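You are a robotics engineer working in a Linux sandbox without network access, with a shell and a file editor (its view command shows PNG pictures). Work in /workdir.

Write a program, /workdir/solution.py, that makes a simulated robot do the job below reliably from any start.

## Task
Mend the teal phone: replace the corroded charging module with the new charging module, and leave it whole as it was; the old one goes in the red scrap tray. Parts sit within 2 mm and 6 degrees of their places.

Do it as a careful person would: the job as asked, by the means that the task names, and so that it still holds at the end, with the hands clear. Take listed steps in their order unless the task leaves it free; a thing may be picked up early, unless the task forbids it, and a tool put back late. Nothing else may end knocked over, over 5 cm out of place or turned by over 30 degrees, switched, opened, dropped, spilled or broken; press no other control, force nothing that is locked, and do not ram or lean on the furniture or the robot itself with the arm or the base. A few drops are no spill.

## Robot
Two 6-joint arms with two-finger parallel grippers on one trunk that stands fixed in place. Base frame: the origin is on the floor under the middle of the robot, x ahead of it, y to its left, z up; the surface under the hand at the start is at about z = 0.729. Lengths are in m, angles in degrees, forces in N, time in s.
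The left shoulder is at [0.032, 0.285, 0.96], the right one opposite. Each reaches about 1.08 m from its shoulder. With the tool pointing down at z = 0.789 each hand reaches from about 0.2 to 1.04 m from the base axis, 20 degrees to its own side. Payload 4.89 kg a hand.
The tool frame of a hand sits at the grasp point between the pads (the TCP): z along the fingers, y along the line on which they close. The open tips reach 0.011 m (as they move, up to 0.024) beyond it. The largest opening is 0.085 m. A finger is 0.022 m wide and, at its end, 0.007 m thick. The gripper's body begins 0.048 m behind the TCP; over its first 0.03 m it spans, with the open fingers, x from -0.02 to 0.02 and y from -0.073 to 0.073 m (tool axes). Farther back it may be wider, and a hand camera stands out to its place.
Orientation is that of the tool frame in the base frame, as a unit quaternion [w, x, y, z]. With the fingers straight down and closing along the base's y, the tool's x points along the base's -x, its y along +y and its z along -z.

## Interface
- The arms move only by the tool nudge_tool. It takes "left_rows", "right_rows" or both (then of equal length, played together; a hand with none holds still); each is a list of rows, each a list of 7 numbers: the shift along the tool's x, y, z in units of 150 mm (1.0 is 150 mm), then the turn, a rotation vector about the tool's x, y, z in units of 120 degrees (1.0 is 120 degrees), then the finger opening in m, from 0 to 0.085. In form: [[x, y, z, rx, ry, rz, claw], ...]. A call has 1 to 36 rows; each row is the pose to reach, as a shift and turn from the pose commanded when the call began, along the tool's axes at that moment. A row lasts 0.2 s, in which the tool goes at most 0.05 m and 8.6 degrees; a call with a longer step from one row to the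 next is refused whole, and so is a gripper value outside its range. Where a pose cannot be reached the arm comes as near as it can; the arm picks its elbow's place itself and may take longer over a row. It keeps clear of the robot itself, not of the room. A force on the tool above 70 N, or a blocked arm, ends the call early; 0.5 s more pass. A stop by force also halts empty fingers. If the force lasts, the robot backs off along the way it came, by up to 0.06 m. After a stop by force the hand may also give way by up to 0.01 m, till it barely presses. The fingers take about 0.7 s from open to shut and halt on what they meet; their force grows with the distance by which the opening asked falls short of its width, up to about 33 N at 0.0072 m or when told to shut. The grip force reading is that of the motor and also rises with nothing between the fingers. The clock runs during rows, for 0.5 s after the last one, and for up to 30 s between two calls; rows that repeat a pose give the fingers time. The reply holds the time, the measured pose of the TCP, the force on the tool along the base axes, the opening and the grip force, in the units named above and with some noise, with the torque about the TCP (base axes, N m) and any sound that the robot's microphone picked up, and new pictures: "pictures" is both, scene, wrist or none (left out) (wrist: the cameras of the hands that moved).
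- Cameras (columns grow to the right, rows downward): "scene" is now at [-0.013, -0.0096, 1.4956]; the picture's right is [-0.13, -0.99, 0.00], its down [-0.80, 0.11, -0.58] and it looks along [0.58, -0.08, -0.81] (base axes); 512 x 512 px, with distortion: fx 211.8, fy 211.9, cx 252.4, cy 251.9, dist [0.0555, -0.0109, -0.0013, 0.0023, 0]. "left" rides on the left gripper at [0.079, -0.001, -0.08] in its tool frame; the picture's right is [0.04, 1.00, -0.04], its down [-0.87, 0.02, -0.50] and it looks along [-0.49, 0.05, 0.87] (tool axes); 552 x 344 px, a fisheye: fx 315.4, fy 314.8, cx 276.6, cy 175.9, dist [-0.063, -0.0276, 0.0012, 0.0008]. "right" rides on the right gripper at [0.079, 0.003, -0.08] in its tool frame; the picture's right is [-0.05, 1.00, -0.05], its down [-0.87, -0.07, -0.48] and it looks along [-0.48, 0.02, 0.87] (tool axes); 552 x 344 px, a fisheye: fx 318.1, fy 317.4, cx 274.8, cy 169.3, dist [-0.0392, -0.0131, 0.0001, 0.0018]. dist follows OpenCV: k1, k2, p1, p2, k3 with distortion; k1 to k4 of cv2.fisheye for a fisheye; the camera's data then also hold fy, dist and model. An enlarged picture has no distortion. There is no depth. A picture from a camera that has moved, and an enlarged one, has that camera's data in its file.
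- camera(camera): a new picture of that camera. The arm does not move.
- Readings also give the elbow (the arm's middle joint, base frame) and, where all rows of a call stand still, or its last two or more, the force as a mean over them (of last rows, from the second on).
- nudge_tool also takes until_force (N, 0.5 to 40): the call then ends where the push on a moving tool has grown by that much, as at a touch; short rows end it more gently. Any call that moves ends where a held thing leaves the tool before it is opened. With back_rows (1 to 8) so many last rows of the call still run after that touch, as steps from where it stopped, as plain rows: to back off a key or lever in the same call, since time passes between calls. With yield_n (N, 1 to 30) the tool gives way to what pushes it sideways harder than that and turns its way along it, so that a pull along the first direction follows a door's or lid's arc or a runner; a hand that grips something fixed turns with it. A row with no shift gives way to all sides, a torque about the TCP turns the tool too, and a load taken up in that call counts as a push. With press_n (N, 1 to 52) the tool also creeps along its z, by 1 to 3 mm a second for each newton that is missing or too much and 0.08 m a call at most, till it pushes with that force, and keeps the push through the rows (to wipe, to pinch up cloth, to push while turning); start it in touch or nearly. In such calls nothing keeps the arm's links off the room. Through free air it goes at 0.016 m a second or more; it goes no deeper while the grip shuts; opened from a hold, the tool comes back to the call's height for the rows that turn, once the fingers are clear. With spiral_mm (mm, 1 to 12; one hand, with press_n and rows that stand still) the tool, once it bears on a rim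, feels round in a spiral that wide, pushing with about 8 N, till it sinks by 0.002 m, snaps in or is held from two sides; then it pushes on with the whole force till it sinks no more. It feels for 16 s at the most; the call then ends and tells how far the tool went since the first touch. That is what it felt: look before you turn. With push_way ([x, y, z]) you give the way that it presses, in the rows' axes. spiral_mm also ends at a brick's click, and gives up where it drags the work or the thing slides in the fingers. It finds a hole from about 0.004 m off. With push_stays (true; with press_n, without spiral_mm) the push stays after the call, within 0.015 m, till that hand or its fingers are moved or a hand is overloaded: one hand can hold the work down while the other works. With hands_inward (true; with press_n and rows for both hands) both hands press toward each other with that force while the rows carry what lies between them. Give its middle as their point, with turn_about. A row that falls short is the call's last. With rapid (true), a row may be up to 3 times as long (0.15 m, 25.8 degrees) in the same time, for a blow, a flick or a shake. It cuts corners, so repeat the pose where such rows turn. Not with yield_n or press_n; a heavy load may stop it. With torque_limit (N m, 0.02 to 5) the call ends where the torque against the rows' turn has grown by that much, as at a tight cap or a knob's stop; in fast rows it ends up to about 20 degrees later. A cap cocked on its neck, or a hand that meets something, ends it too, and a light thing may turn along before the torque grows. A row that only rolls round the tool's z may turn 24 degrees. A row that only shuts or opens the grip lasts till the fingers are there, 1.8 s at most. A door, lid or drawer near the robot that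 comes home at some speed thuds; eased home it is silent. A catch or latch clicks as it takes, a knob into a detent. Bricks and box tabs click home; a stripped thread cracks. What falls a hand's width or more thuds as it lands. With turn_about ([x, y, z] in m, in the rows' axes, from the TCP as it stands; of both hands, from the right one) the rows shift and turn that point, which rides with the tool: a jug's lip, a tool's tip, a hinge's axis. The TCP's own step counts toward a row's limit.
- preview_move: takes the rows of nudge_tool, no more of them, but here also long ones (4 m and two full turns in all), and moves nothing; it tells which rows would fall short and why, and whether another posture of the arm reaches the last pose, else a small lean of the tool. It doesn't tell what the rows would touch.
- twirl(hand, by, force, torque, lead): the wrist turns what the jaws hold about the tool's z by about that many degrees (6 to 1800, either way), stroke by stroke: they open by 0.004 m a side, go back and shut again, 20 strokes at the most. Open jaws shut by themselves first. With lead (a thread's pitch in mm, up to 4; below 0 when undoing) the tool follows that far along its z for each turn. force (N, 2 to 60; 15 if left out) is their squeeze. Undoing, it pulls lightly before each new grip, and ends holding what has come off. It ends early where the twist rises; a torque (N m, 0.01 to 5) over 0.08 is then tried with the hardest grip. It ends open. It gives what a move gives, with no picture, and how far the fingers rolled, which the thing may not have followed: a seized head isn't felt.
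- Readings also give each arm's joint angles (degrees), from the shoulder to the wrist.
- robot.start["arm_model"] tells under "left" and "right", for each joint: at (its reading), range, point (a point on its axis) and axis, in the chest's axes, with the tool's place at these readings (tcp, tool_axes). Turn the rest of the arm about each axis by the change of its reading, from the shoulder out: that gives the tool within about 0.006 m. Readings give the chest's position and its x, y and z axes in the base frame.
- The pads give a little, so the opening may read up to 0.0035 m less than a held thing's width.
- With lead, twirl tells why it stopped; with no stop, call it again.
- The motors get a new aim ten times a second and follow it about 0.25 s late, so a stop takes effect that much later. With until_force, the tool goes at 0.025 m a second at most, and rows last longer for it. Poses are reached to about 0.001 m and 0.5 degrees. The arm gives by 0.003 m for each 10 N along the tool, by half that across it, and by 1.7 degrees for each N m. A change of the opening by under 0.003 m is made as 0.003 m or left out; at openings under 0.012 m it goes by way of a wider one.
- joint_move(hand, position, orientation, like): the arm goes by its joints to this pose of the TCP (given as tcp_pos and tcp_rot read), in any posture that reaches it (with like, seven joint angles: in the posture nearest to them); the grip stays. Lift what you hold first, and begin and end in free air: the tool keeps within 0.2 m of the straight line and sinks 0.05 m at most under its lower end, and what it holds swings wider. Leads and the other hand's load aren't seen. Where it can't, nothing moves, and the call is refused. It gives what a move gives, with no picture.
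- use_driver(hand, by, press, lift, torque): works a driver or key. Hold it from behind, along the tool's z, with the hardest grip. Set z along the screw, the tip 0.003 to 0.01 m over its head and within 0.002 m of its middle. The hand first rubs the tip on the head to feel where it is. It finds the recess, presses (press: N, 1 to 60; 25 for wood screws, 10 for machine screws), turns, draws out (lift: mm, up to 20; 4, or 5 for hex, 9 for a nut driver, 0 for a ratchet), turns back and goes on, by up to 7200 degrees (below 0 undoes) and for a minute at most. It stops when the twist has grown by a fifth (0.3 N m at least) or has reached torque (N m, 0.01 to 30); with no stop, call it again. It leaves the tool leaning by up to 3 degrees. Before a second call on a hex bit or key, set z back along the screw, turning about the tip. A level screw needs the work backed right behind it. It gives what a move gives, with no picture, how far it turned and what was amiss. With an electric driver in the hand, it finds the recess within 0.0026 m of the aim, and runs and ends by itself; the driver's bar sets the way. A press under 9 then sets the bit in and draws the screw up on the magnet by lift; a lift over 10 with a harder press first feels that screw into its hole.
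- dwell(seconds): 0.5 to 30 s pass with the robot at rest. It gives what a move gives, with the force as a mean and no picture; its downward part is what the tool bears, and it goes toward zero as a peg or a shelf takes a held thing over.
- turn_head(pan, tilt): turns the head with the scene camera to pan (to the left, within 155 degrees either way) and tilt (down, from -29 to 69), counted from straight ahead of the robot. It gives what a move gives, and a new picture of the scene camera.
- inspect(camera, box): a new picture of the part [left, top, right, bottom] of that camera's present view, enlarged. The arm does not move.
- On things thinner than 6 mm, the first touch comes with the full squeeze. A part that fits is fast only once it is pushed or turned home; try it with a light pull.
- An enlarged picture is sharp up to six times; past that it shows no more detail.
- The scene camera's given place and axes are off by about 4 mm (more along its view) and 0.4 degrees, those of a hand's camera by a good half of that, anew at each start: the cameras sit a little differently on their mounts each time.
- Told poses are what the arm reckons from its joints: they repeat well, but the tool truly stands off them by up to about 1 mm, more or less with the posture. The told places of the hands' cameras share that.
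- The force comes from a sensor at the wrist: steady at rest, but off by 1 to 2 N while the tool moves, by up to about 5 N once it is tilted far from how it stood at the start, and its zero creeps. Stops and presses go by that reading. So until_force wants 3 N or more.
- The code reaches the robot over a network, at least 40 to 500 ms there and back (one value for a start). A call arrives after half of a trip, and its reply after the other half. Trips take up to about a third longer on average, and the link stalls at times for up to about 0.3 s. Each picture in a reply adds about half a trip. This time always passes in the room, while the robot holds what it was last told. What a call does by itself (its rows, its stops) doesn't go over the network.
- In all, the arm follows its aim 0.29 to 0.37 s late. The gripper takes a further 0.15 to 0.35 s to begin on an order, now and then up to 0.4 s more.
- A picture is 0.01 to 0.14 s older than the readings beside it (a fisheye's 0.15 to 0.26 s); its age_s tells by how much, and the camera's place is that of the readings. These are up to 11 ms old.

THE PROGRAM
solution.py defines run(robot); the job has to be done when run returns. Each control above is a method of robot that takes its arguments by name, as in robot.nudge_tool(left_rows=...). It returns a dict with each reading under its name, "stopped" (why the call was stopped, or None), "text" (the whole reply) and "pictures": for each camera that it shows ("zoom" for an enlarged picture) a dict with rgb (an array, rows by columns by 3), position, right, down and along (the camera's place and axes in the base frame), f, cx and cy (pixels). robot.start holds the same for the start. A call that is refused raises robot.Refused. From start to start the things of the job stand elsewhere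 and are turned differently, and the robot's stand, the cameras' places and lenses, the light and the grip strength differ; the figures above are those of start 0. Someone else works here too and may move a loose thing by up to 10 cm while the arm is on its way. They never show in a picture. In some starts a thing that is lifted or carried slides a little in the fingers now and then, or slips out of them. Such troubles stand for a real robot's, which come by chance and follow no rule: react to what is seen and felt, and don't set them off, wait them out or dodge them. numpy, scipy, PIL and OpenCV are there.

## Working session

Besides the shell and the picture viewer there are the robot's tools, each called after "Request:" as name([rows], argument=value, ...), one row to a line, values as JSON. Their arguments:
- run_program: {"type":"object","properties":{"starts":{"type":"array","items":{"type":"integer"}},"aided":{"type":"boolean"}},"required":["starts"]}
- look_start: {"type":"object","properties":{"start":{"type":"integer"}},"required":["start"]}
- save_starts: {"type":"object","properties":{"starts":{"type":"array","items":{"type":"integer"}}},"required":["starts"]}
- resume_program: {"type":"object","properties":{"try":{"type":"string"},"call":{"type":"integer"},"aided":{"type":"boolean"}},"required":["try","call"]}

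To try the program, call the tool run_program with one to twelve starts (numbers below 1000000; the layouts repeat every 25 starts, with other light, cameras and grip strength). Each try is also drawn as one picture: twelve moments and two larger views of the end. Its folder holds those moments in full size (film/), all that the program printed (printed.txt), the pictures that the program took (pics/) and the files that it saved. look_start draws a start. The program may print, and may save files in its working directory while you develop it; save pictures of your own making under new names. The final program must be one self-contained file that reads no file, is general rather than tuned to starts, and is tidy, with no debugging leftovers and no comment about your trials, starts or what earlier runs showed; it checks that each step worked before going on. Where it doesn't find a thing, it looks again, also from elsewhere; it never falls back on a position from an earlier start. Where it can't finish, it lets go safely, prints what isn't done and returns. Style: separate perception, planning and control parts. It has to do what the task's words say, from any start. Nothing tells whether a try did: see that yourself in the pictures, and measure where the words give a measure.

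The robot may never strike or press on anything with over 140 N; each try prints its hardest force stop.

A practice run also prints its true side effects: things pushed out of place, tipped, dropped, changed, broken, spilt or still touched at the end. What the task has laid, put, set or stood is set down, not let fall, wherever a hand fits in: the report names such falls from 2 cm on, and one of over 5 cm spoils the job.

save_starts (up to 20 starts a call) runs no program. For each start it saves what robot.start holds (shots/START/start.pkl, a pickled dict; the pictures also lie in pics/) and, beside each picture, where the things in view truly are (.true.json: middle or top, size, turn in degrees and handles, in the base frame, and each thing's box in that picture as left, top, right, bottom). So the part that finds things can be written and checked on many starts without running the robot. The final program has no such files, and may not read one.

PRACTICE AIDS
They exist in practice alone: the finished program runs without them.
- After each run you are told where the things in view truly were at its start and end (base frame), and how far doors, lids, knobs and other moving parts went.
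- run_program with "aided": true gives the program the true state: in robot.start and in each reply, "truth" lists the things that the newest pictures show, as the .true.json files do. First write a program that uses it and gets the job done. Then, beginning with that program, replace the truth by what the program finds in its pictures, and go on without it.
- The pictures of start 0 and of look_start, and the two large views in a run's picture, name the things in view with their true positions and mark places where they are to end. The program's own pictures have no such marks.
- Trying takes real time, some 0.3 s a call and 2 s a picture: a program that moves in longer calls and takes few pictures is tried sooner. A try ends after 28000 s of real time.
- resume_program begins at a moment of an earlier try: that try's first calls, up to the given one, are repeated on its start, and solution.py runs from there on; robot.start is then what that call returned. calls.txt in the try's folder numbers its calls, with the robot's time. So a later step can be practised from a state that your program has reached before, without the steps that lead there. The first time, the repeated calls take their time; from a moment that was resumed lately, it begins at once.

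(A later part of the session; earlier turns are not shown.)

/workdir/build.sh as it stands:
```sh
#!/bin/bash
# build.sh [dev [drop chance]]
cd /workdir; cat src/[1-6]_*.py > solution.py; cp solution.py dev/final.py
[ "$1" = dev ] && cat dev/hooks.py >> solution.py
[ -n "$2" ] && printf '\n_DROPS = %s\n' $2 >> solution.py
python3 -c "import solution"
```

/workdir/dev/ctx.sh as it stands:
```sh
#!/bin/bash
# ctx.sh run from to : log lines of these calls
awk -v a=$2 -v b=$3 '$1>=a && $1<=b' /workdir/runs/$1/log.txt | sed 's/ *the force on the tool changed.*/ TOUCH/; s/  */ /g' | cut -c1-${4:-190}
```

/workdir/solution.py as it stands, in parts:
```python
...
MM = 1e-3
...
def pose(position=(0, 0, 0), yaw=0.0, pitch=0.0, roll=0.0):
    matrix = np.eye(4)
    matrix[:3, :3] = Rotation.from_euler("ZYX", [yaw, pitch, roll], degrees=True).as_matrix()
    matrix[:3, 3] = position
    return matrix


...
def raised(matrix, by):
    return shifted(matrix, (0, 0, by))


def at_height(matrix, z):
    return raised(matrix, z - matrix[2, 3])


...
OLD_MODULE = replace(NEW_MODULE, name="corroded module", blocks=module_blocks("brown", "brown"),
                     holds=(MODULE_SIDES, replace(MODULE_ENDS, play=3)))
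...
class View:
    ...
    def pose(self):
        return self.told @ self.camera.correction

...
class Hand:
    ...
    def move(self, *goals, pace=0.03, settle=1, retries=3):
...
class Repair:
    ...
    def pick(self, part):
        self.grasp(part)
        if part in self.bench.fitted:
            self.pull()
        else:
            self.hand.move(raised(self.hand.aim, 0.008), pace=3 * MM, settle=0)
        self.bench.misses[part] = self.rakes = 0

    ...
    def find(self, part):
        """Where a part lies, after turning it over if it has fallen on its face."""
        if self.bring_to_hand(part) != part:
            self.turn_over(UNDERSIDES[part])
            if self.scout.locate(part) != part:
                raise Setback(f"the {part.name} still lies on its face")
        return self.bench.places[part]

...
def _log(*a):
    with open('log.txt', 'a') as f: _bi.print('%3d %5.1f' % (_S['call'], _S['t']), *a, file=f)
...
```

```bash
cd /workdir && dev/ctx.sh 043_start13 0 60 140
```

```text
 1 178.8 mvL tip (-72.9 0.3 9.9 | 0.1 -0.1 0.0) err [ 0.35 -0.27 -0.05] w 70.5/69.9 g 0 f [0.4 0.3 0.2] 
 2 181.5 mvL F tip (-72.8 0.2 -2.4 | 0.1 -0.1 0.0) err [ 0.25 -0.17 0.25] w 70.5/69.9 g 0 f [ 0.6 -0.2 -0.1] 
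 3 183.4 mvL tip (-72.7 0.1 -3.5 | 0.0 -0.1 0.1) err [ 0.15 -0.07 -0.55] w 64.0/61.9 g 18 f [1. 0.1 1.7] 
 4 184.9 mvL tip (-72.7 0.1 -3.5 | 0.0 -0.1 0.1) err [ 0.15 -0.07 -0.55] w 64.0/53.9 g 35 f [-0.3 1. 4. ] 
 4 184.9 RES True
 5 186.3 mvL tip (-72.7 0.2 -3.4 | -0.1 -0.1 0.1) err [ 0.15 -0.17 0.85] w 64.0/53.9 g 36 f [ 0.5 1. -0.5] 
 6 187.6 mvL tip (-72.9 0.3 -3.1 | -0.1 -0.1 0.1) err [ 0.35 -0.27 2.05] w 64.0/53.9 g 36 f [ 2.4 1.9 -7.7] 
 7 188.9 mvL tip (-72.9 0.3 -2.6 | 0.0 -0.1 -0.1) err [ 0.35 -0.37 3.05] w 64.0/53.9 g 36 f [ 2. -2.2 -9.3] 
 8 189.7 mvL tip (-71.9 0.2 0.1 | 0.0 -0.2 0.0) err [0. 0. 0.] w 54.0/53.9 g 0 f [0.6 0.2 0.1] : the held thing left the tool; the comman
 9 191.0 mvL tip (-72.1 0.0 -0.1 | 0.0 -0.1 0.1) err [-0.45 0.03 -0.25] w 54.0/53.9 g 0 f [ 0.8 0.4 -0.1] 
 10 192.3 mvL F tip (-72.1 -0.1 -0.2 | 0.0 -0.1 0.1) err [-0.45 0.13 -0. ] w 54.0/53.9 g 0 f [0.7 0. 0.9] : TOUCH
 11 193.7 mvL F tip (-72.1 -0.1 -0.2 | 0.0 -0.1 0.1) err [-0.45 0.13 0. ] w 54.0/53.9 g 0 f [0.9 0. 0.7] : TOUCH
 12 195.4 mvL tip (-72.2 -0.2 4.6 | 0.0 -0.1 0.1) err [-0.35 0.23 -0.1 ] w 72.0/71.9 g 0 f [ 0.8 0. -0.4] 
 13 196.3 mvL tip (-72.8 0.2 27.3 | 0.0 -0.2 0.1) err [ 0.25 -0.17 -0.16] w 72.0/71.9 g 0 f [ 0.9 0.3 -0.6] 
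 14 198.9 mvL tip (-18.0 0.2 9.1 | 0.1 0.1 0.1) err [-0.12 -0.17 0.42] w 60.1/60.2 g 0 f [ 0.9 -0.1 0.1] 
 15 201.4 mvL F tip (-18.1 0.0 -2.5 | 0.1 0.1 0.1) err [-0.02 0.03 0.02] w 60.1/60.2 g 0 f [0.6 0. 0.3] 
 16 203.1 mvL tip (-18.1 0.0 -3.2 | 0.1 0.1 0.1) err [-0.02 0.03 -0.18] w 56.4/52.2 g 17 f [0.4 0.4 0.1] 
 17 204.6 mvL tip (-18.1 0.0 -3.1 | 0.1 0.1 0.1) err [-0.02 0.03 -0.28] w 56.4/44.2 g 35 f [0.5 0.5 0.2] 
 17 204.6 RES False
 18 205.9 mvL tip (-18.1 0.0 -3.1 | 0.1 0.1 0.1) err [-0.02 0.03 1.22] w 56.4/44.2 g 35 f [ 0.9 0.1 -2.2] 
 19 207.2 mvL tip (-18.1 0.0 -3.1 | 0.1 0.1 0.1) err [-0.02 0.03 2.72] w 56.4/44.2 g 35 f [ 1.6 0.1 -8.6] 
 20 208.5 mvL tip (-18.1 0.0 -3.1 | 0.1 0.1 0.1) err [-0.02 0.03 4.22] w 56.4/44.2 g 35 f [-1.7 0.7 -9.3] 
 21 209.7 mvL tip (-18.2 0.1 -2.9 | 0.0 0.3 0.1) err [-0.02 -0.07 5.52] w 56.4/44.2 g 34 f [ 0. 0.2 -16.2] 
 22 211.0 mvL tip (-18.1 0.5 -2.6 | 0.0 0.5 0.1) err [-0.12 -0.47 6.72] w 56.4/44.2 g 34 f [ 0.7 0.3 -18.2] 
 23 212.3 mvL tip (-17.9 0.4 -0.7 | 0.0 0.5 0.2) err [-0.32 -0.27 6.32] w 56.4/44.2 g 35 f [ 0.5 0. -18.3] 
 24 213.6 mvL tip (-18.0 0.7 0.4 | 0.0 0.5 0.2) err [-0.22 -0.57 6.72] w 56.4/44.2 g 34 f [ 0.8 -0.2 -18.2] 
 25 214.9 mvL tip (-18.0 0.7 2.3 | 0.0 0.5 0.2) err [-0.22 -0.57 6.32] w 56.4/44.2 g 34 f [ 0.7 0. -18.3] 
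 26 216.5 mvL F tip (-18.2 0.1 -1.8 | 0.1 -0.2 0.2) err [ 0.18 -0.07 0. ] w 56.4/44.2 g 35 f [ -3.9 0.8 -12.4] : TOUCH
 27 218.2 mvL F tip (-18.4 0.1 -2.3 | 0.1 -0.3 0.1) err [ 0.48 -0.07 0. ] w 56.4/44.2 g 35 f [-4.2 1. -5.9] : TOUCH
 28 220.3 mvL tip (-18.3 0.1 -0.8 | 0.1 -0.3 0.1) err [ 0.38 -0.07 -0.1 ] w 62.4/62.2 g 0 f [0.6 0.2 0.4] 
 28 220.3 PRINT The phone is mended and the corroded module lies in the scrap tray.
 28 220.3 -let_go
 29 221.6 mvL tip (-18.4 0.1 -0.8 | 0.1 -0.3 0.1) err [ 0.48 -0.07 -0.1 ] w 62.4/62.2 g 0 f [0.2 0.4 0.1] 
 30 222.9 mvL tip (-19.1 -0.3 19.3 | 0.1 -0.3 0.1) err [ 0.7 0.3 -0.1] w 62.4/62.2 g 0 f [ 0.6 0.1 -0.5] 
 31 228.3 mvL tip (-440.9 150.7 428.9 | 3.9 -0.2 -0.0) err [2.9 2.1 1.4] w 62.4/62.2 g 0 f [0.8 0.2 0.1] 
 31 228.3 real 42 s cpu 0 s pics 0
```

```bash
cd /workdir && grep -l "did not come free" runs/*/log.txt; ./build.sh dev; cat >> solution.py <<'E'
def _pull(s):
    h = s.hand; h.sounds = ''; z0 = h.pose[2, 3]; F = []
    for i in range(18):
        h.move(raised(h.aim, 1.0 * MM), pace=0.5 * MM)
        if 'pop' in h.sounds: break
        F.append(-h.force[2])
    _log('POP', s.held.name, 'max %.1f' % max(F), np.array(F[-4:]))
    h.move(at_height(h.aim, z0 + 0.016), pace=3 * MM); s.bench.fitted.remove(s.held)
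Repair.pull = _pull
_st0 = Repair.steps
Repair.steps = lambda s: _st0(s)[:7] + [('m', lambda: (s.find(OLD_MODULE), s.pick(OLD_MODULE)))]
E
```

```text
(no output)
```

Request:
run_program(starts=[38,63,88,113,138,163,86,89], aided=true)

```text
start 38: the program ran to its end; ended at 297 s after 136 calls; force stops 0; side effects: none; picture: runs/044_start38/film.png
truly, at the start (base frame, m): phone body middle [0.868, 0.13, 0.754], turned -94.0 degrees; charging module middle [0.846, -0.008, 0.743], turned -85.0 degrees; teal back cover middle [0.868, 0.13, 0.757], turned -94.0 degrees; scrap top [0.926, -0.091, 0.737], turned -103.0 degrees
truly, at the end (base frame, m): phone body middle [0.868, 0.131, 0.754], turned -94.0 degrees; charging module middle [0.846, -0.008, 0.743], turned -85.0 degrees; link strip middle [0.573, 0.231, 0.728], turned -94.0 degrees; speaker box middle [0.699, 0.003, 0.729], turned -94.0 degrees; flat battery middle [0.673, 0.251, 0.728], turned -94.0 degrees; teal back cover middle [0.651, 0.12, 0.731], turned -94.0 degrees; corroded charging module middle [0.681, 0.339, 0.727], turned -94.0 degrees; scrap top [0.926, -0.091, 0.737], turned -103.0 degrees
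The phone is mended and the corroded module lies in the scrap tray.

start 63: the program ran to its end; ended at 339 s after 164 calls; force stops 0; side effects: none; picture: runs/044_start63/film.png
truly, at the start (base frame, m): phone body middle [0.868, 0.13, 0.754], turned -94.0 degrees; charging module middle [0.846, -0.008, 0.743], turned -85.0 degrees; teal back cover middle [0.868, 0.13, 0.757], turned -94.0 degrees; scrap top [0.926, -0.091, 0.737], turned -103.0 degrees
truly, at the end (base frame, m): phone body middle [0.868, 0.13, 0.754], turned -94.0 degrees; charging module middle [0.846, -0.009, 0.743], turned -85.0 degrees; link strip middle [0.588, 0.26, 0.728], turned -94.0 degrees; speaker box middle [0.681, 0.257, 0.729], turned -94.0 degrees; flat battery middle [0.69, 0.01, 0.728], turned -94.0 degrees; teal back cover middle [0.648, 0.137, 0.731], turned -94.0 degrees; corroded charging module middle [0.683, 0.334, 0.727], turned -94.0 degrees; scrap top [0.926, -0.091, 0.737], turned -103.0 degrees
Trying again: stopped in row 3 (left hand): the held thing left the tool; the commanded pose is now the measured one
The phone is mended and the corroded module lies in the scrap tray.

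start 88: the program ran to its end; ended at 255 s after 132 calls; force stops 0; side effects: none; picture: runs/044_start88/film.png
truly, at the start (base frame, m): phone body middle [0.868, 0.13, 0.754], turned -94.0 degrees; charging module middle [0.846, -0.008, 0.743], turned -85.0 degrees; teal back cover middle [0.868, 0.13, 0.757], turned -94.0 degrees; scrap top [0.926, -0.091, 0.737], turned -103.0 degrees; phone holder middle [0.868, 0.13, 0.742], turned -94.0 degrees
truly, at the end (base frame, m): phone body middle [0.868, 0.13, 0.754], turned -94.0 degrees; charging module middle [0.846, -0.008, 0.743], turned -85.0 degrees; link strip middle [0.584, 0.269, 0.728], turned -94.0 degrees; speaker box middle [0.677, 0.269, 0.729], turned -93.0 degrees; flat battery middle [0.69, 0.022, 0.728], turned -94.0 degrees; teal back cover middle [0.644, 0.148, 0.731], turned -94.0 degrees; corroded charging module middle [0.715, -0.061, 0.727], turned -94.0 degrees; scrap top [0.926, -0.091, 0.737], turned -103.0 degrees
The phone is mended and the corroded module lies in the scrap tray.

start 113: the program ran to its end; ended at 123 s after 60 calls; force stops 0; side effects: cp battery is still touched; picture: runs/044_start113/film.png
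truly, at the start (base frame, m): phone body middle [0.868, 0.13, 0.754], turned -94.0 degrees; charging module middle [0.846, -0.008, 0.743], turned -85.0 degrees; teal back cover middle [0.868, 0.13, 0.757], turned -94.0 degrees; scrap top [0.926, -0.091, 0.737], turned -103.0 degrees
truly, at the end (base frame, m): phone body middle [0.867, 0.131, 0.754], turned -94.0 degrees; charging module middle [0.846, -0.008, 0.743], turned -85.0 degrees; link strip middle [0.866, 0.131, 0.756], turned -94.0 degrees; speaker box middle [0.82, 0.134, 0.757], turned -94.0 degrees; flat battery middle [0.867, 0.131, 0.76], turned -94.0 degrees; teal back cover middle [0.651, 0.134, 0.731], turned -94.0 degrees; scrap top [0.926, -0.091, 0.737], turned -103.0 degrees; phone holder middle [0.867, 0.131, 0.742], turned -94.0 degrees; port repair parts board middle [0.9, 0.125, 0.733], turned -85.0 degrees; red scrap tray middle [0.926, -0.091, 0.742], turned -103.0 degrees; port repair leaflet middle [1.168, 0.148, 0.858], turned -85.0 degrees
ine 1718, in new
    r = old(*a, **k)
  File "solution.py", line 1575, in take_out
    self.pick(part)
    ~~~~~~~~~^^^^^^
  File "solution.py", line 1406, in pick
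    self.pull()
    ~~~~~~~~~^^
  File "solution.py", line 1784, in _pull
    _log('POP', s.held.name, 'max %.1f' % max(F), np.array(F[-4:]))
                                          ~~~^^^
ValueError: max() iterable argument is empty

start 138: the program ran to its end; ended at 109 s after 54 calls; force stops 0; side effects: cp battery is still touched; picture: runs/044_start138/film.png
truly, at the start (base frame, m): phone body middle [0.868, 0.13, 0.754], turned -94.0 degrees; charging module middle [0.846, -0.008, 0.743], turned -85.0 degrees; teal back cover middle [0.868, 0.13, 0.757], turned -94.0 degrees; scrap top [0.926, -0.091, 0.737], turned -103.0 degrees; phone holder middle [0.868, 0.13, 0.742], turned -94.0 degrees; port repair parts board middle [0.9, 0.125, 0.733], turned -85.0 degrees
truly, at the end (base frame, m): phone body middle [0.868, 0.13, 0.754], turned -94.0 degrees; charging module middle [0.846, -0.008, 0.743], turned -85.0 degrees; link strip middle [0.867, 0.13, 0.756], turned -94.0 degrees; speaker box middle [0.82, 0.133, 0.757], turned -94.0 degrees; flat battery middle [0.867, 0.13, 0.76], turned -94.0 degrees; teal back cover middle [0.65, 0.122, 0.731], turned -94.0 degrees; scrap top [0.926, -0.091, 0.737], turned -103.0 degrees; phone holder middle [0.868, 0.13, 0.742], turned -94.0 degrees; port repair parts board middle [0.9, 0.125, 0.733], turned -85.0 degrees; red scrap tray middle [0.926, -0.091, 0.742], turned -103.0 degrees; port repair leaflet middle [1.168, 0.148, 0.858], turned -85.0 degrees
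ine 1718, in new
    r = old(*a, **k)
  File "solution.py", line 1575, in take_out
    self.pick(part)
    ~~~~~~~~~^^^^^^
  File "solution.py", line 1406, in pick
    self.pull()
    ~~~~~~~~~^^
  File "solution.py", line 1784, in _pull
    _log('POP', s.held.name, 'max %.1f' % max(F), np.array(F[-4:]))
                                          ~~~^^^
ValueError: max() iterable argument is empty

start 163: the program ran to its end; ended at 297 s after 137 calls; force stops 0; side effects: none; picture: runs/044_start163/film.png
truly, at the start (base frame, m): phone body middle [0.868, 0.13, 0.754], turned -94.0 degrees; charging module middle [0.846, -0.008, 0.743], turned -85.0 degrees; teal back cover middle [0.868, 0.13, 0.757], turned -94.0 degrees; scrap top [0.926, -0.091, 0.737], turned -103.0 degrees; phone holder middle [0.868, 0.13, 0.742], turned -94.0 degrees; port repair parts board middle [0.9, 0.125, 0.733], turned -85.0 degrees; red scrap tray middle [0.926, -0.091, 0.742], turned -103.0 degrees
truly, at the end (base frame, m): phone body middle [0.868, 0.13, 0.754], turned -94.0 degrees; charging module middle [0.846, -0.008, 0.743], turned -85.0 degrees; link strip middle [0.588, 0.266, 0.728], turned -94.0 degrees; speaker box middle [0.681, 0.269, 0.729], turned -93.0 degrees; flat battery middle [0.696, 0.02, 0.728], turned -94.0 degrees; teal back cover middle [0.652, 0.146, 0.731], turned -94.0 degrees; corroded charging module middle [0.722, -0.064, 0.727], turned -93.0 degrees; scrap top [0.926, -0.091, 0.737], turned -103.0 degrees
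The phone is mended and the corroded module lies in the scrap tray.

start 86: the program ran to its end; ended at 279 s after 157 calls; force stops 0; side effects: none; picture: runs/044_start86/film.png
truly, at the start (base frame, m): phone body middle [0.789, 0.096, 0.759], turned -104.0 degrees; charging module middle [0.758, -0.031, 0.746], turned -92.0 degrees; teal back cover middle [0.789, 0.096, 0.762], turned -104.0 degrees; scrap top [0.853, -0.117, 0.741], turned 21.0 degrees; phone holder middle [0.789, 0.096, 0.746], turned -104.0 degrees; red scrap tray middle [0.853, -0.117, 0.747], turned 21.0 degrees
truly, at the end (base frame, m): phone body middle [0.79, 0.096, 0.759], turned -104.0 degrees; charging module middle [0.757, -0.031, 0.746], turned -92.0 degrees; link strip middle [0.516, 0.257, 0.733], turned -104.0 degrees; speaker box middle [0.611, 0.253, 0.733], turned -104.0 degrees; flat battery middle [0.612, -0.002, 0.733], turned -104.0 degrees; teal back cover middle [0.576, 0.13, 0.735], turned -104.0 degrees; corroded charging module middle [0.631, -0.09, 0.731], turned -104.0 degrees; scrap top [0.853, -0.117, 0.741], turned 21.0 degrees
Trying again: stopped in row 3 (left hand): the held thing left the tool; the commanded pose is now the measured one
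Trying again: the fingers did not close on the corroded module
The phone is mended and the corroded module lies in the scrap tray.

start 89: the program ran to its end; ended at 246 s after 131 calls; force stops 0; side effects: none; picture: runs/044_start89/film.png
truly, at the start (base frame, m): phone body middle [0.676, 0.157, 0.767], turned -66.0 degrees; charging module middle [0.635, 0.001, 0.755], turned -93.0 degrees; teal back cover middle [0.676, 0.157, 0.771], turned -66.0 degrees; scrap top [0.73, -0.085, 0.75], turned 154.0 degrees; red scrap tray middle [0.73, -0.085, 0.756], turned 154.0 degrees; phone holder middle [0.676, 0.157, 0.755], turned -66.0 degrees; port repair parts board middle [0.688, 0.138, 0.746], turned -83.0 degrees
truly, at the end (base frame, m): phone body middle [0.676, 0.157, 0.767], turned -66.0 degrees; charging module middle [0.635, 0.001, 0.755], turned -93.0 degrees; link strip middle [0.417, 0.377, 0.741], turned -66.0 degrees; speaker box middle [0.495, 0.032, 0.742], turned -66.0 degrees; flat battery middle [0.458, 0.283, 0.741], turned -66.0 degrees; teal back cover middle [0.44, 0.15, 0.744], turned -66.0 degrees; corroded charging module middle [0.378, 0.255, 0.74], turned -66.0 degrees; scrap top [0.731, -0.085, 0.75], turned 154.0 degrees
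The phone is mended and the corroded module lies in the scrap tray.
```

```bash
cd /workdir && for r in runs/044*; do echo $r $(grep survey $r/log.txt | tail -1 | grep -o "scale [0-9.]*") $(grep POP $r/log.txt | sed 's/.*POP \([a-z]*\).*max \([0-9.]*\).*/\1 \2/'); done
```

```text
runs/044_start113 scale 0.9022 back 14.1 _log('POP', s.held.name, 'max %.1f' % max(F), np.array(F[-4:]))
runs/044_start138 scale 0.9032 back 8.3 _log('POP', s.held.name, 'max %.1f' % max(F), np.array(F[-4:]))
runs/044_start163 scale 0.9023 back 14.0 battery 8.4 speaker 11.9 link 4.7 corroded 11.7
runs/044_start38 scale 0.9044 back 17.0 battery 8.5 speaker 4.8 link 4.8 corroded 10.9
runs/044_start63 scale 0.9031 back 6.5 battery 8.8 speaker 6.8 link 0.9 corroded 11.1
runs/044_start86 scale 0.9290 back 11.4 battery speaker 5.5 link 2.4 corroded 14.4
runs/044_start88 scale 0.9004 back 14.9 battery 5.6 speaker 8.6 link 1.8 corroded 8.7
runs/044_start89 scale 0.9254 back 11.9 battery 6.3 speaker 9.1 link 4.9 corroded 12.3
```

```bash
cd /workdir && n=$(grep -m1 "grasp corroded" runs/044_start86/log.txt | awk '{print $1}'); dev/ctx.sh 044_start86 $n $((n+52)) 125 | grep -v " fit "; n=$(grep -m1 "grasp corroded" runs/044_start63/log.txt | awk '{print $1}'); dev/ctx.sh 044_start63 $((n+3)) $((n+14)) 125; dev/ctx.sh 044_start113 56 60 140 | head -7
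```

```text
106 191.9 -grasp corroded module
107 194.5 mvL tip (-49.4 0.0 19.9 | 89.6 -0.0 -0.3) err [ 0.46 -0.15 -0.52] w 25.5/25.4 g 0 f [-0.2 0.4 0.6] 
108 196.0 mvL F tip (-49.4 -0.2 9.0 | 90.2 0.0 0.2) err [ 0.36 0.15 -0.12] w 25.5/25.4 g 0 f [0.1 0.6 0.1] 
109 197.1 mvL tip (-49.2 -0.3 10.3 | 90.2 0.0 0.2) err [ 0.16 0.25 -0.3 ] w 25.5/25.4 g 0 f [-0.3 0.3 -0.2] 
110 199.4 mvL F tip (-49.5 -0.4 3.0 | 90.2 0.0 0.2) err [0.46 0.25 0. ] w 25.5/25.4 g 0 f [-0.8 0.5 0.9] : TOUCH
111 200.7 mvL F tip (-49.5 -0.4 3.0 | 90.2 0.0 0.2) err [0.46 0.25 0. ] w 25.5/25.4 g 0 f [-1.1 0.6 0.9] : TOUCH
112 202.6 mvL tip (-49.2 -0.4 3.1 | 90.2 0.0 0.2) err [ 0.16 0.35 -0.3 ] w 21.1/19.4 g 17 f [-0.6 0.4 2.6] 
113 204.0 mvL tip (-49.2 -0.4 3.1 | 90.2 0.0 0.2) err [ 0.16 0.35 -0.3 ] w 21.1/16.4 g 17 f [-0.8 0.4 2.9] 
113 204.0 hold Hold(width=23.0, depth=2.9, at=(0, 0), yaw=90, play=4, tight=True, lean=0)
114 205.3 mvL tip (-49.2 -0.3 3.1 | 90.2 0.0 0.2) err [0.16 0.25 0.7 ] w 21.1/16.4 g 17 f [-0.3 0.4 0.4] 
115 206.6 mvL tip (-49.2 -0.3 3.1 | 90.2 0.0 0.2) err [0.16 0.25 1.7 ] w 21.1/16.4 g 16 f [-0.5 0.3 -2.8] 
116 207.8 mvL tip (-49.1 -0.3 3.2 | 90.2 0.0 0.2) err [0.06 0.25 2.6 ] w 21.1/16.4 g 17 f [-0.4 0.4 -5.7] 
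117 209.1 mvL tip (-49.1 -0.3 3.2 | 90.2 0.0 0.2) err [0.06 0.25 3.6 ] w 21.1/16.4 g 17 f [-0.5 0.2 -8.8] 
118 210.4 mvL tip (-49.1 -0.3 3.2 | 90.2 0.0 0.2) err [0.06 0.25 4.6 ] w 21.1/16.4 g 17 f [ -0.9 0.2 -11.8] 
119 211.7 mvL tip (-49.2 -0.3 3.6 | 90.0 0.0 0.3) err [0.06 0.25 5.2 ] w 21.1/16.4 g 17 f [ -0.6 -0.2 -13.6] 
120 213.0 mvL tip (-48.3 0.0 10.6 | 90.2 0.0 -0.0) err [0. 0. 0.] w 15.3/16.4 g 0 f [ 0. -0.1 0. ] : the held thing left the 
120 213.0 PRINT Trying again: stopped in row 3 (left hand): the held thing left the tool; the commanded pose is now the measu
120 213.0 -let_go
121 214.5 mvL tip (-48.6 -0.0 11.0 | 90.2 0.0 -0.0) err [0.3 0. 0. ] w 25.2/25.4 g 0 f [-0.3 0.4 -0.1] 
122 215.3 mvL tip (-48.6 -0.3 23.1 | 90.2 0.0 -0.0) err [ 0.4 0.2 -0.1] w 25.2/25.4 g 0 f [ 0. 0.2 -0.1] 
123 220.3 mvL tip (-49.1 -0.4 30.0 | -0.1 -0.0 -0.2) err [ 0.16 0.25 -0.07] w 55.1/54.8 g 0 f [ 0. 0.5 -0.4] 
124 220.3 -grasp corroded module
125 222.9 mvL tip (-49.2 -0.4 20.4 | -0.1 -0.0 -0.2) err [0.26 0.25 0.68] w 42.2/41.8 g 0 f [-0.3 -0.1 0.3] 
126 224.4 mvL F tip (-49.5 -0.3 9.4 | -0.1 0.2 0.3) err [ 0.46 0.35 -0.17] w 42.2/41.8 g 0 f [0.1 0.4 0.1] 
127 226.3 mvL F tip (-49.5 -0.1 3.5 | 0.1 0.2 0.3) err [ 0.46 0.15 -0.67] w 42.2/41.8 g 0 f [ 0. 0.3 -0.4] 
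128 228.2 mvL tip (-48.8 -0.2 5.1 | -0.1 -0.1 0.2) err [-0.14 0.35 -3.47] w 32.6/36.8 g 2 f [-1.3 0.3 6.5] 
129 229.4 mvL tip (-48.8 -0.2 5.1 | -0.1 -0.1 0.2) err [-0.14 0.35 -3.47] w 32.6/33.8 g 2 f [-1.3 0.4 6.5] 
129 229.4 PRINT Trying again: the fingers did not close on the corroded module
129 229.4 -let_go
130 230.7 mvL tip (-48.8 -0.2 5.1 | -0.1 -0.1 0.2) err [-0.14 0.35 -3.47] w 32.6/33.8 g 1 f [-1.3 0.3 6.5] 
131 232.0 mvL tip (-48.9 -0.2 25.2 | -0.1 0.0 0.3) err [ 0.1 -0. -0.1] w 32.3/33.8 g 0 f [-0.2 0.1 0. ] 
132 235.9 mvL tip (-49.2 -0.4 29.2 | 89.9 -0.3 0.2) err [ 0.16 0.45 -0.22] w 37.7/37.4 g 0 f [ 0.2 0.1 -0.3] 
133 235.9 -grasp corroded module
134 238.5 mvL tip (-49.1 -0.1 19.5 | 89.9 0.1 0.1) err [ 0.06 0.05 -0.12] w 25.5/25.4 g 0 f [0.2 0.1 0.2] 
135 240.0 mvL F tip (-48.9 -0.5 8.8 | 89.9 0.1 0.1) err [-0.04 0.45 0.08] w 25.5/25.4 g 0 f [0.2 0.1 0. ] 
136 241.1 mvL tip (-49.1 -0.1 9.9 | 89.9 0.1 0.1) err [ 0.06 0.05 -0.1 ] w 25.5/25.4 g 0 f [ 0.1 0.2 -0.2] 
137 243.2 mvL F tip (-49.2 -0.4 2.9 | 89.9 0.1 0.1) err [0.16 0.35 0. ] w 25.5/25.4 g 0 f [ 0.2 -0.3 0.8] : TOUCH
138 244.5 mvL F tip (-49.2 -0.4 2.9 | 89.9 0.1 0.1) err [0.16 0.35 0. ] w 25.5/25.4 g 0 f [0.1 0. 0.9] : TOUCH
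139 246.4 mvL tip (-48.3 -0.1 3.0 | 89.9 0.1 -0.1) err [-0.64 0.25 -0.3 ] w 21.1/19.4 g 17 f [0.1 0.1 2.2] 
140 247.7 mvL tip (-48.3 -0.1 3.0 | 89.9 0.1 -0.1) err [-0.64 0.25 -0.3 ] w 21.1/16.4 g 17 f [ 0.3 -0.2 2.3] 
140 247.7 hold Hold(width=23.0, depth=2.9, at=(0, 0), yaw=90, play=4, tight=True, lean=0)
141 249.0 mvL tip (-48.3 -0.1 3.0 | 89.9 0.1 -0.1) err [-0.64 0.25 0.7 ] w 21.1/16.4 g 17 f [ 0.4 -0.3 -0.2] 
142 250.2 mvL tip (-48.3 -0.1 3.0 | 89.9 0.1 -0.1) err [-0.64 0.25 1.7 ] w 21.1/16.4 g 17 f [ 0.3 -0.5 -3.2] 
143 251.5 mvL tip (-48.3 -0.1 3.1 | 89.9 0.1 -0.1) err [-0.64 0.25 2.6 ] w 21.1/16.4 g 17 f [ 0.4 -0.2 -6.1] 
144 252.8 mvL tip (-48.3 -0.1 3.1 | 89.9 0.1 -0.1) err [-0.64 0.25 3.6 ] w 21.1/16.4 g 17 f [ 0.5 -0.4 -8.9] 
145 254.1 mvL tip (-48.3 -0.1 3.1 | 89.9 0.1 -0.1) err [-0.64 0.25 4.6 ] w 21.1/16.4 g 17 f [ 0.2 -0.5 -12.1] 
146 255.4 mvL tip (-48.3 -0.1 3.5 | 89.9 0.1 0.1) err [-0.74 0.25 5.2 ] w 21.1/16.4 g 16 f [ 0.2 -0.4 -14.4] 
147 256.7 mvL tip (-49.3 -0.2 9.8 | 89.9 0.1 -0.3) err [ 0.36 0.05 -0.1 ] w 21.1/16.4 g 17 f [ 0.3 0.6 -0.1] heard: pop 
147 256.7 POP corroded module max 14.4 [ 6.1 8.9 12.1 14.4]
148 258.3 mvL tip (-49.1 -0.2 19.1 | 89.9 0.1 -0.1) err [ 0.16 0.15 -0.1 ] w 21.1/16.4 g 17 f [-0.1 0.5 -0.4] 
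148 258.3 PRINT The phone is mended and the corroded module lies in the scrap tray.
148 258.3 -let_go
149 259.4 mvL tip (-49.1 -0.2 19.0 | 89.9 0.1 -0.1) err [-0. 0. 0.1] w 21.1/16.4 g 16 f [ 0. 0.4 -0.4] 
149 259.4 -carry
150 262.9 mvL tip (-113.8 -218.7 16.3 | 89.9 0.1 -0.1) err [ 0.53 -0.14 -0.29] w 21.1/16.4 g 17 f [ 0. 0.8 -0.4] 
150 262.9 -lower
151 263.8 mvL tip (-113.7 -218.7 16.4 | 89.9 0.1 -0.1) err [ 0.43 -0.14 -0.28] w 21.1/16.4 g 17 f [-0.2 0.8 -0.1] 
152 266.9 mvL F tip (-113.6 -218.4 -20.7 | 89.9 0.1 -0.1) err [ 0.23 -0.44 -0.08] w 21.1/16.4 g 17 f [0.3 0.2 0.3] 
153 269.0 mvL F tip (-113.6 -218.4 -25.0 | 89.9 0.1 -0.1) err [ 0.23 -0.44 0. ] w 21.1/16.4 g 17 f [0.2 0.3 0.7] : TOUCH
154 270.3 mvL F tip (-113.5 -218.4 -25.0 | 89.9 0.1 -0.1) err [ 0.13 -0.44 0. ] w 21.1/16.4 g 17 f [-0.2 0.5 0.5] : TOUCH
154 270.3 rest -0.2
155 271.8 mvL tip (-113.5 -218.4 -24.8 | 89.9 0.1 -0.1) err [ 0.13 -0.44 0. ] w 25.5/25.4 g 0 f [0.2 0.2 0.4] 
156 273.2 mvL tip (-113.6 -218.2 19.6 | 89.9 0.1 -0.3) err [ 0.23 -0.64 -0.22] w 25.5/25.4 g 0 f [ 0.3 0. -0.5] 
157 278.7 mvL tip (-390.4 125.0 419.3 | 13.6 -0.2 -0.3) err [ 0.2 -1. 1.2] w 25.5/25.4 g 0 f [0.7 0. 0. ] 
157 278.7 real 263 s cpu 4 s pics 20
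143 294.1 mvL tip (-47.6 -0.2 10.0 | 90.3 -0.1 0.1) err [-0.08 0.25 -0.5 ] w 24.5/24.8 g 0 f [-0.3 0.4 -0.4] 
144 296.2 mvL F tip (-47.6 -0.4 4.0 | 90.3 -0.1 0.1) err [-0.08 0.45 0. ] w 24.5/24.8 g 0 f [-0.7 0.3 0.1] : TOUCH
145 298.2 mvL F tip (-47.6 -0.4 3.0 | 89.9 -0.2 0.0) err [-0.08 0.45 0. ] w 24.5/24.8 g 0 f [-0.1 0.5 1. ] : TOUCH
146 299.8 mvL F tip (-47.6 -0.4 3.0 | 89.9 -0.2 0.0) err [-0.08 0.45 0. ] w 24.5/24.8 g 0 f [-0.8 0.8 1.6] : TOUCH
147 302.0 mvL tip (-47.7 -0.4 3.2 | 89.9 -0.1 -0.1) err [ 0.12 0.45 -0.3 ] w 20.8/18.8 g 17 f [-0.5 0.4 0.3] 
148 303.6 mvL tip (-47.7 -0.4 3.2 | 89.9 -0.1 -0.1) err [ 0.12 0.45 -0.3 ] w 20.8/15.8 g 18 f [-0.6 0.9 0.5] 
148 303.6 hold Hold(width=23.0, depth=2.9, at=(0, 0), yaw=90, play=4, tight=True, lean=0)
149 305.2 mvL tip (-47.7 -0.4 3.2 | 89.9 -0.1 -0.1) err [0.12 0.45 0.7 ] w 20.8/15.8 g 17 f [-0.6 0.3 0.8] 
150 306.8 mvL tip (-47.8 -0.4 3.3 | 89.9 -0.2 0.0) err [0.12 0.45 1.6 ] w 20.8/15.8 g 18 f [-0.4 0.4 -2.5] 
151 308.4 mvL tip (-47.7 -0.4 3.3 | 89.9 -0.2 0.0) err [0.02 0.45 2.6 ] w 20.8/15.8 g 17 f [-0.3 0.2 -5.1] 
152 310.1 mvL tip (-47.7 -0.4 3.3 | 89.9 -0.2 0.0) err [0.02 0.45 3.6 ] w 20.8/15.8 g 17 f [-0.5 0. -8.2] 
153 311.7 mvL tip (-47.7 -0.4 3.3 | 89.9 -0.2 0.0) err [0.02 0.45 4.6 ] w 20.8/15.8 g 18 f [ -0.5 0. -11.1] 
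154 313.3 mvL tip (-47.6 -0.3 9.0 | 89.9 -0.1 -0.1) err [-0.08 0.35 -0.1 ] w 20.8/15.8 g 17 f [-0.2 0.3 0.2] heard: pop 
154 313.3 POP corroded module max 11.1 [ 2.5 5.1 8.2 11.1]
 56 114.8 mvL F tip (-1.0 -0.4 14.4 | 0.1 0.1 -0.0) err [ 0.2 0.42 -0.46] w 48.8/48.5 g 0 f [0. 0.4 0.6] 
 57 117.1 mvL F tip (-1.0 -0.2 4.5 | 0.1 0.1 0.1) err [0.2 0.22 0.44] w 48.8/48.5 g 0 f [ 0.1 0.2 -0.1] 
 58 119.2 mvL tip (-1.0 0.4 3.4 | 0.1 0.1 -0.0) err [ 0.1 -0.38 0.44] w 41.6/39.5 g 18 f [0.3 0.3 0.3] 
 59 120.6 mvL tip (-1.0 0.4 3.4 | 0.1 0.1 -0.0) err [ 0.1 -0.38 0.44] w 41.6/36.5 g 17 f [0.4 0.2 0.2] 
 59 120.6 hold Hold(width=46.0, depth=6.0, at=(0, 0), yaw=0.0, play=7.0, tight=False, lean=0)
 60 122.9 mvL tip (-0.7 0.2 7.7 | 0.2 -0.1 -0.3) err [-0.1 -0.28 -2.86] w 41.6/36.5 g 18 f [-0.6 0.2 0.2] heard: pop 
 60 122.9 Traceback (most recent call last):
```

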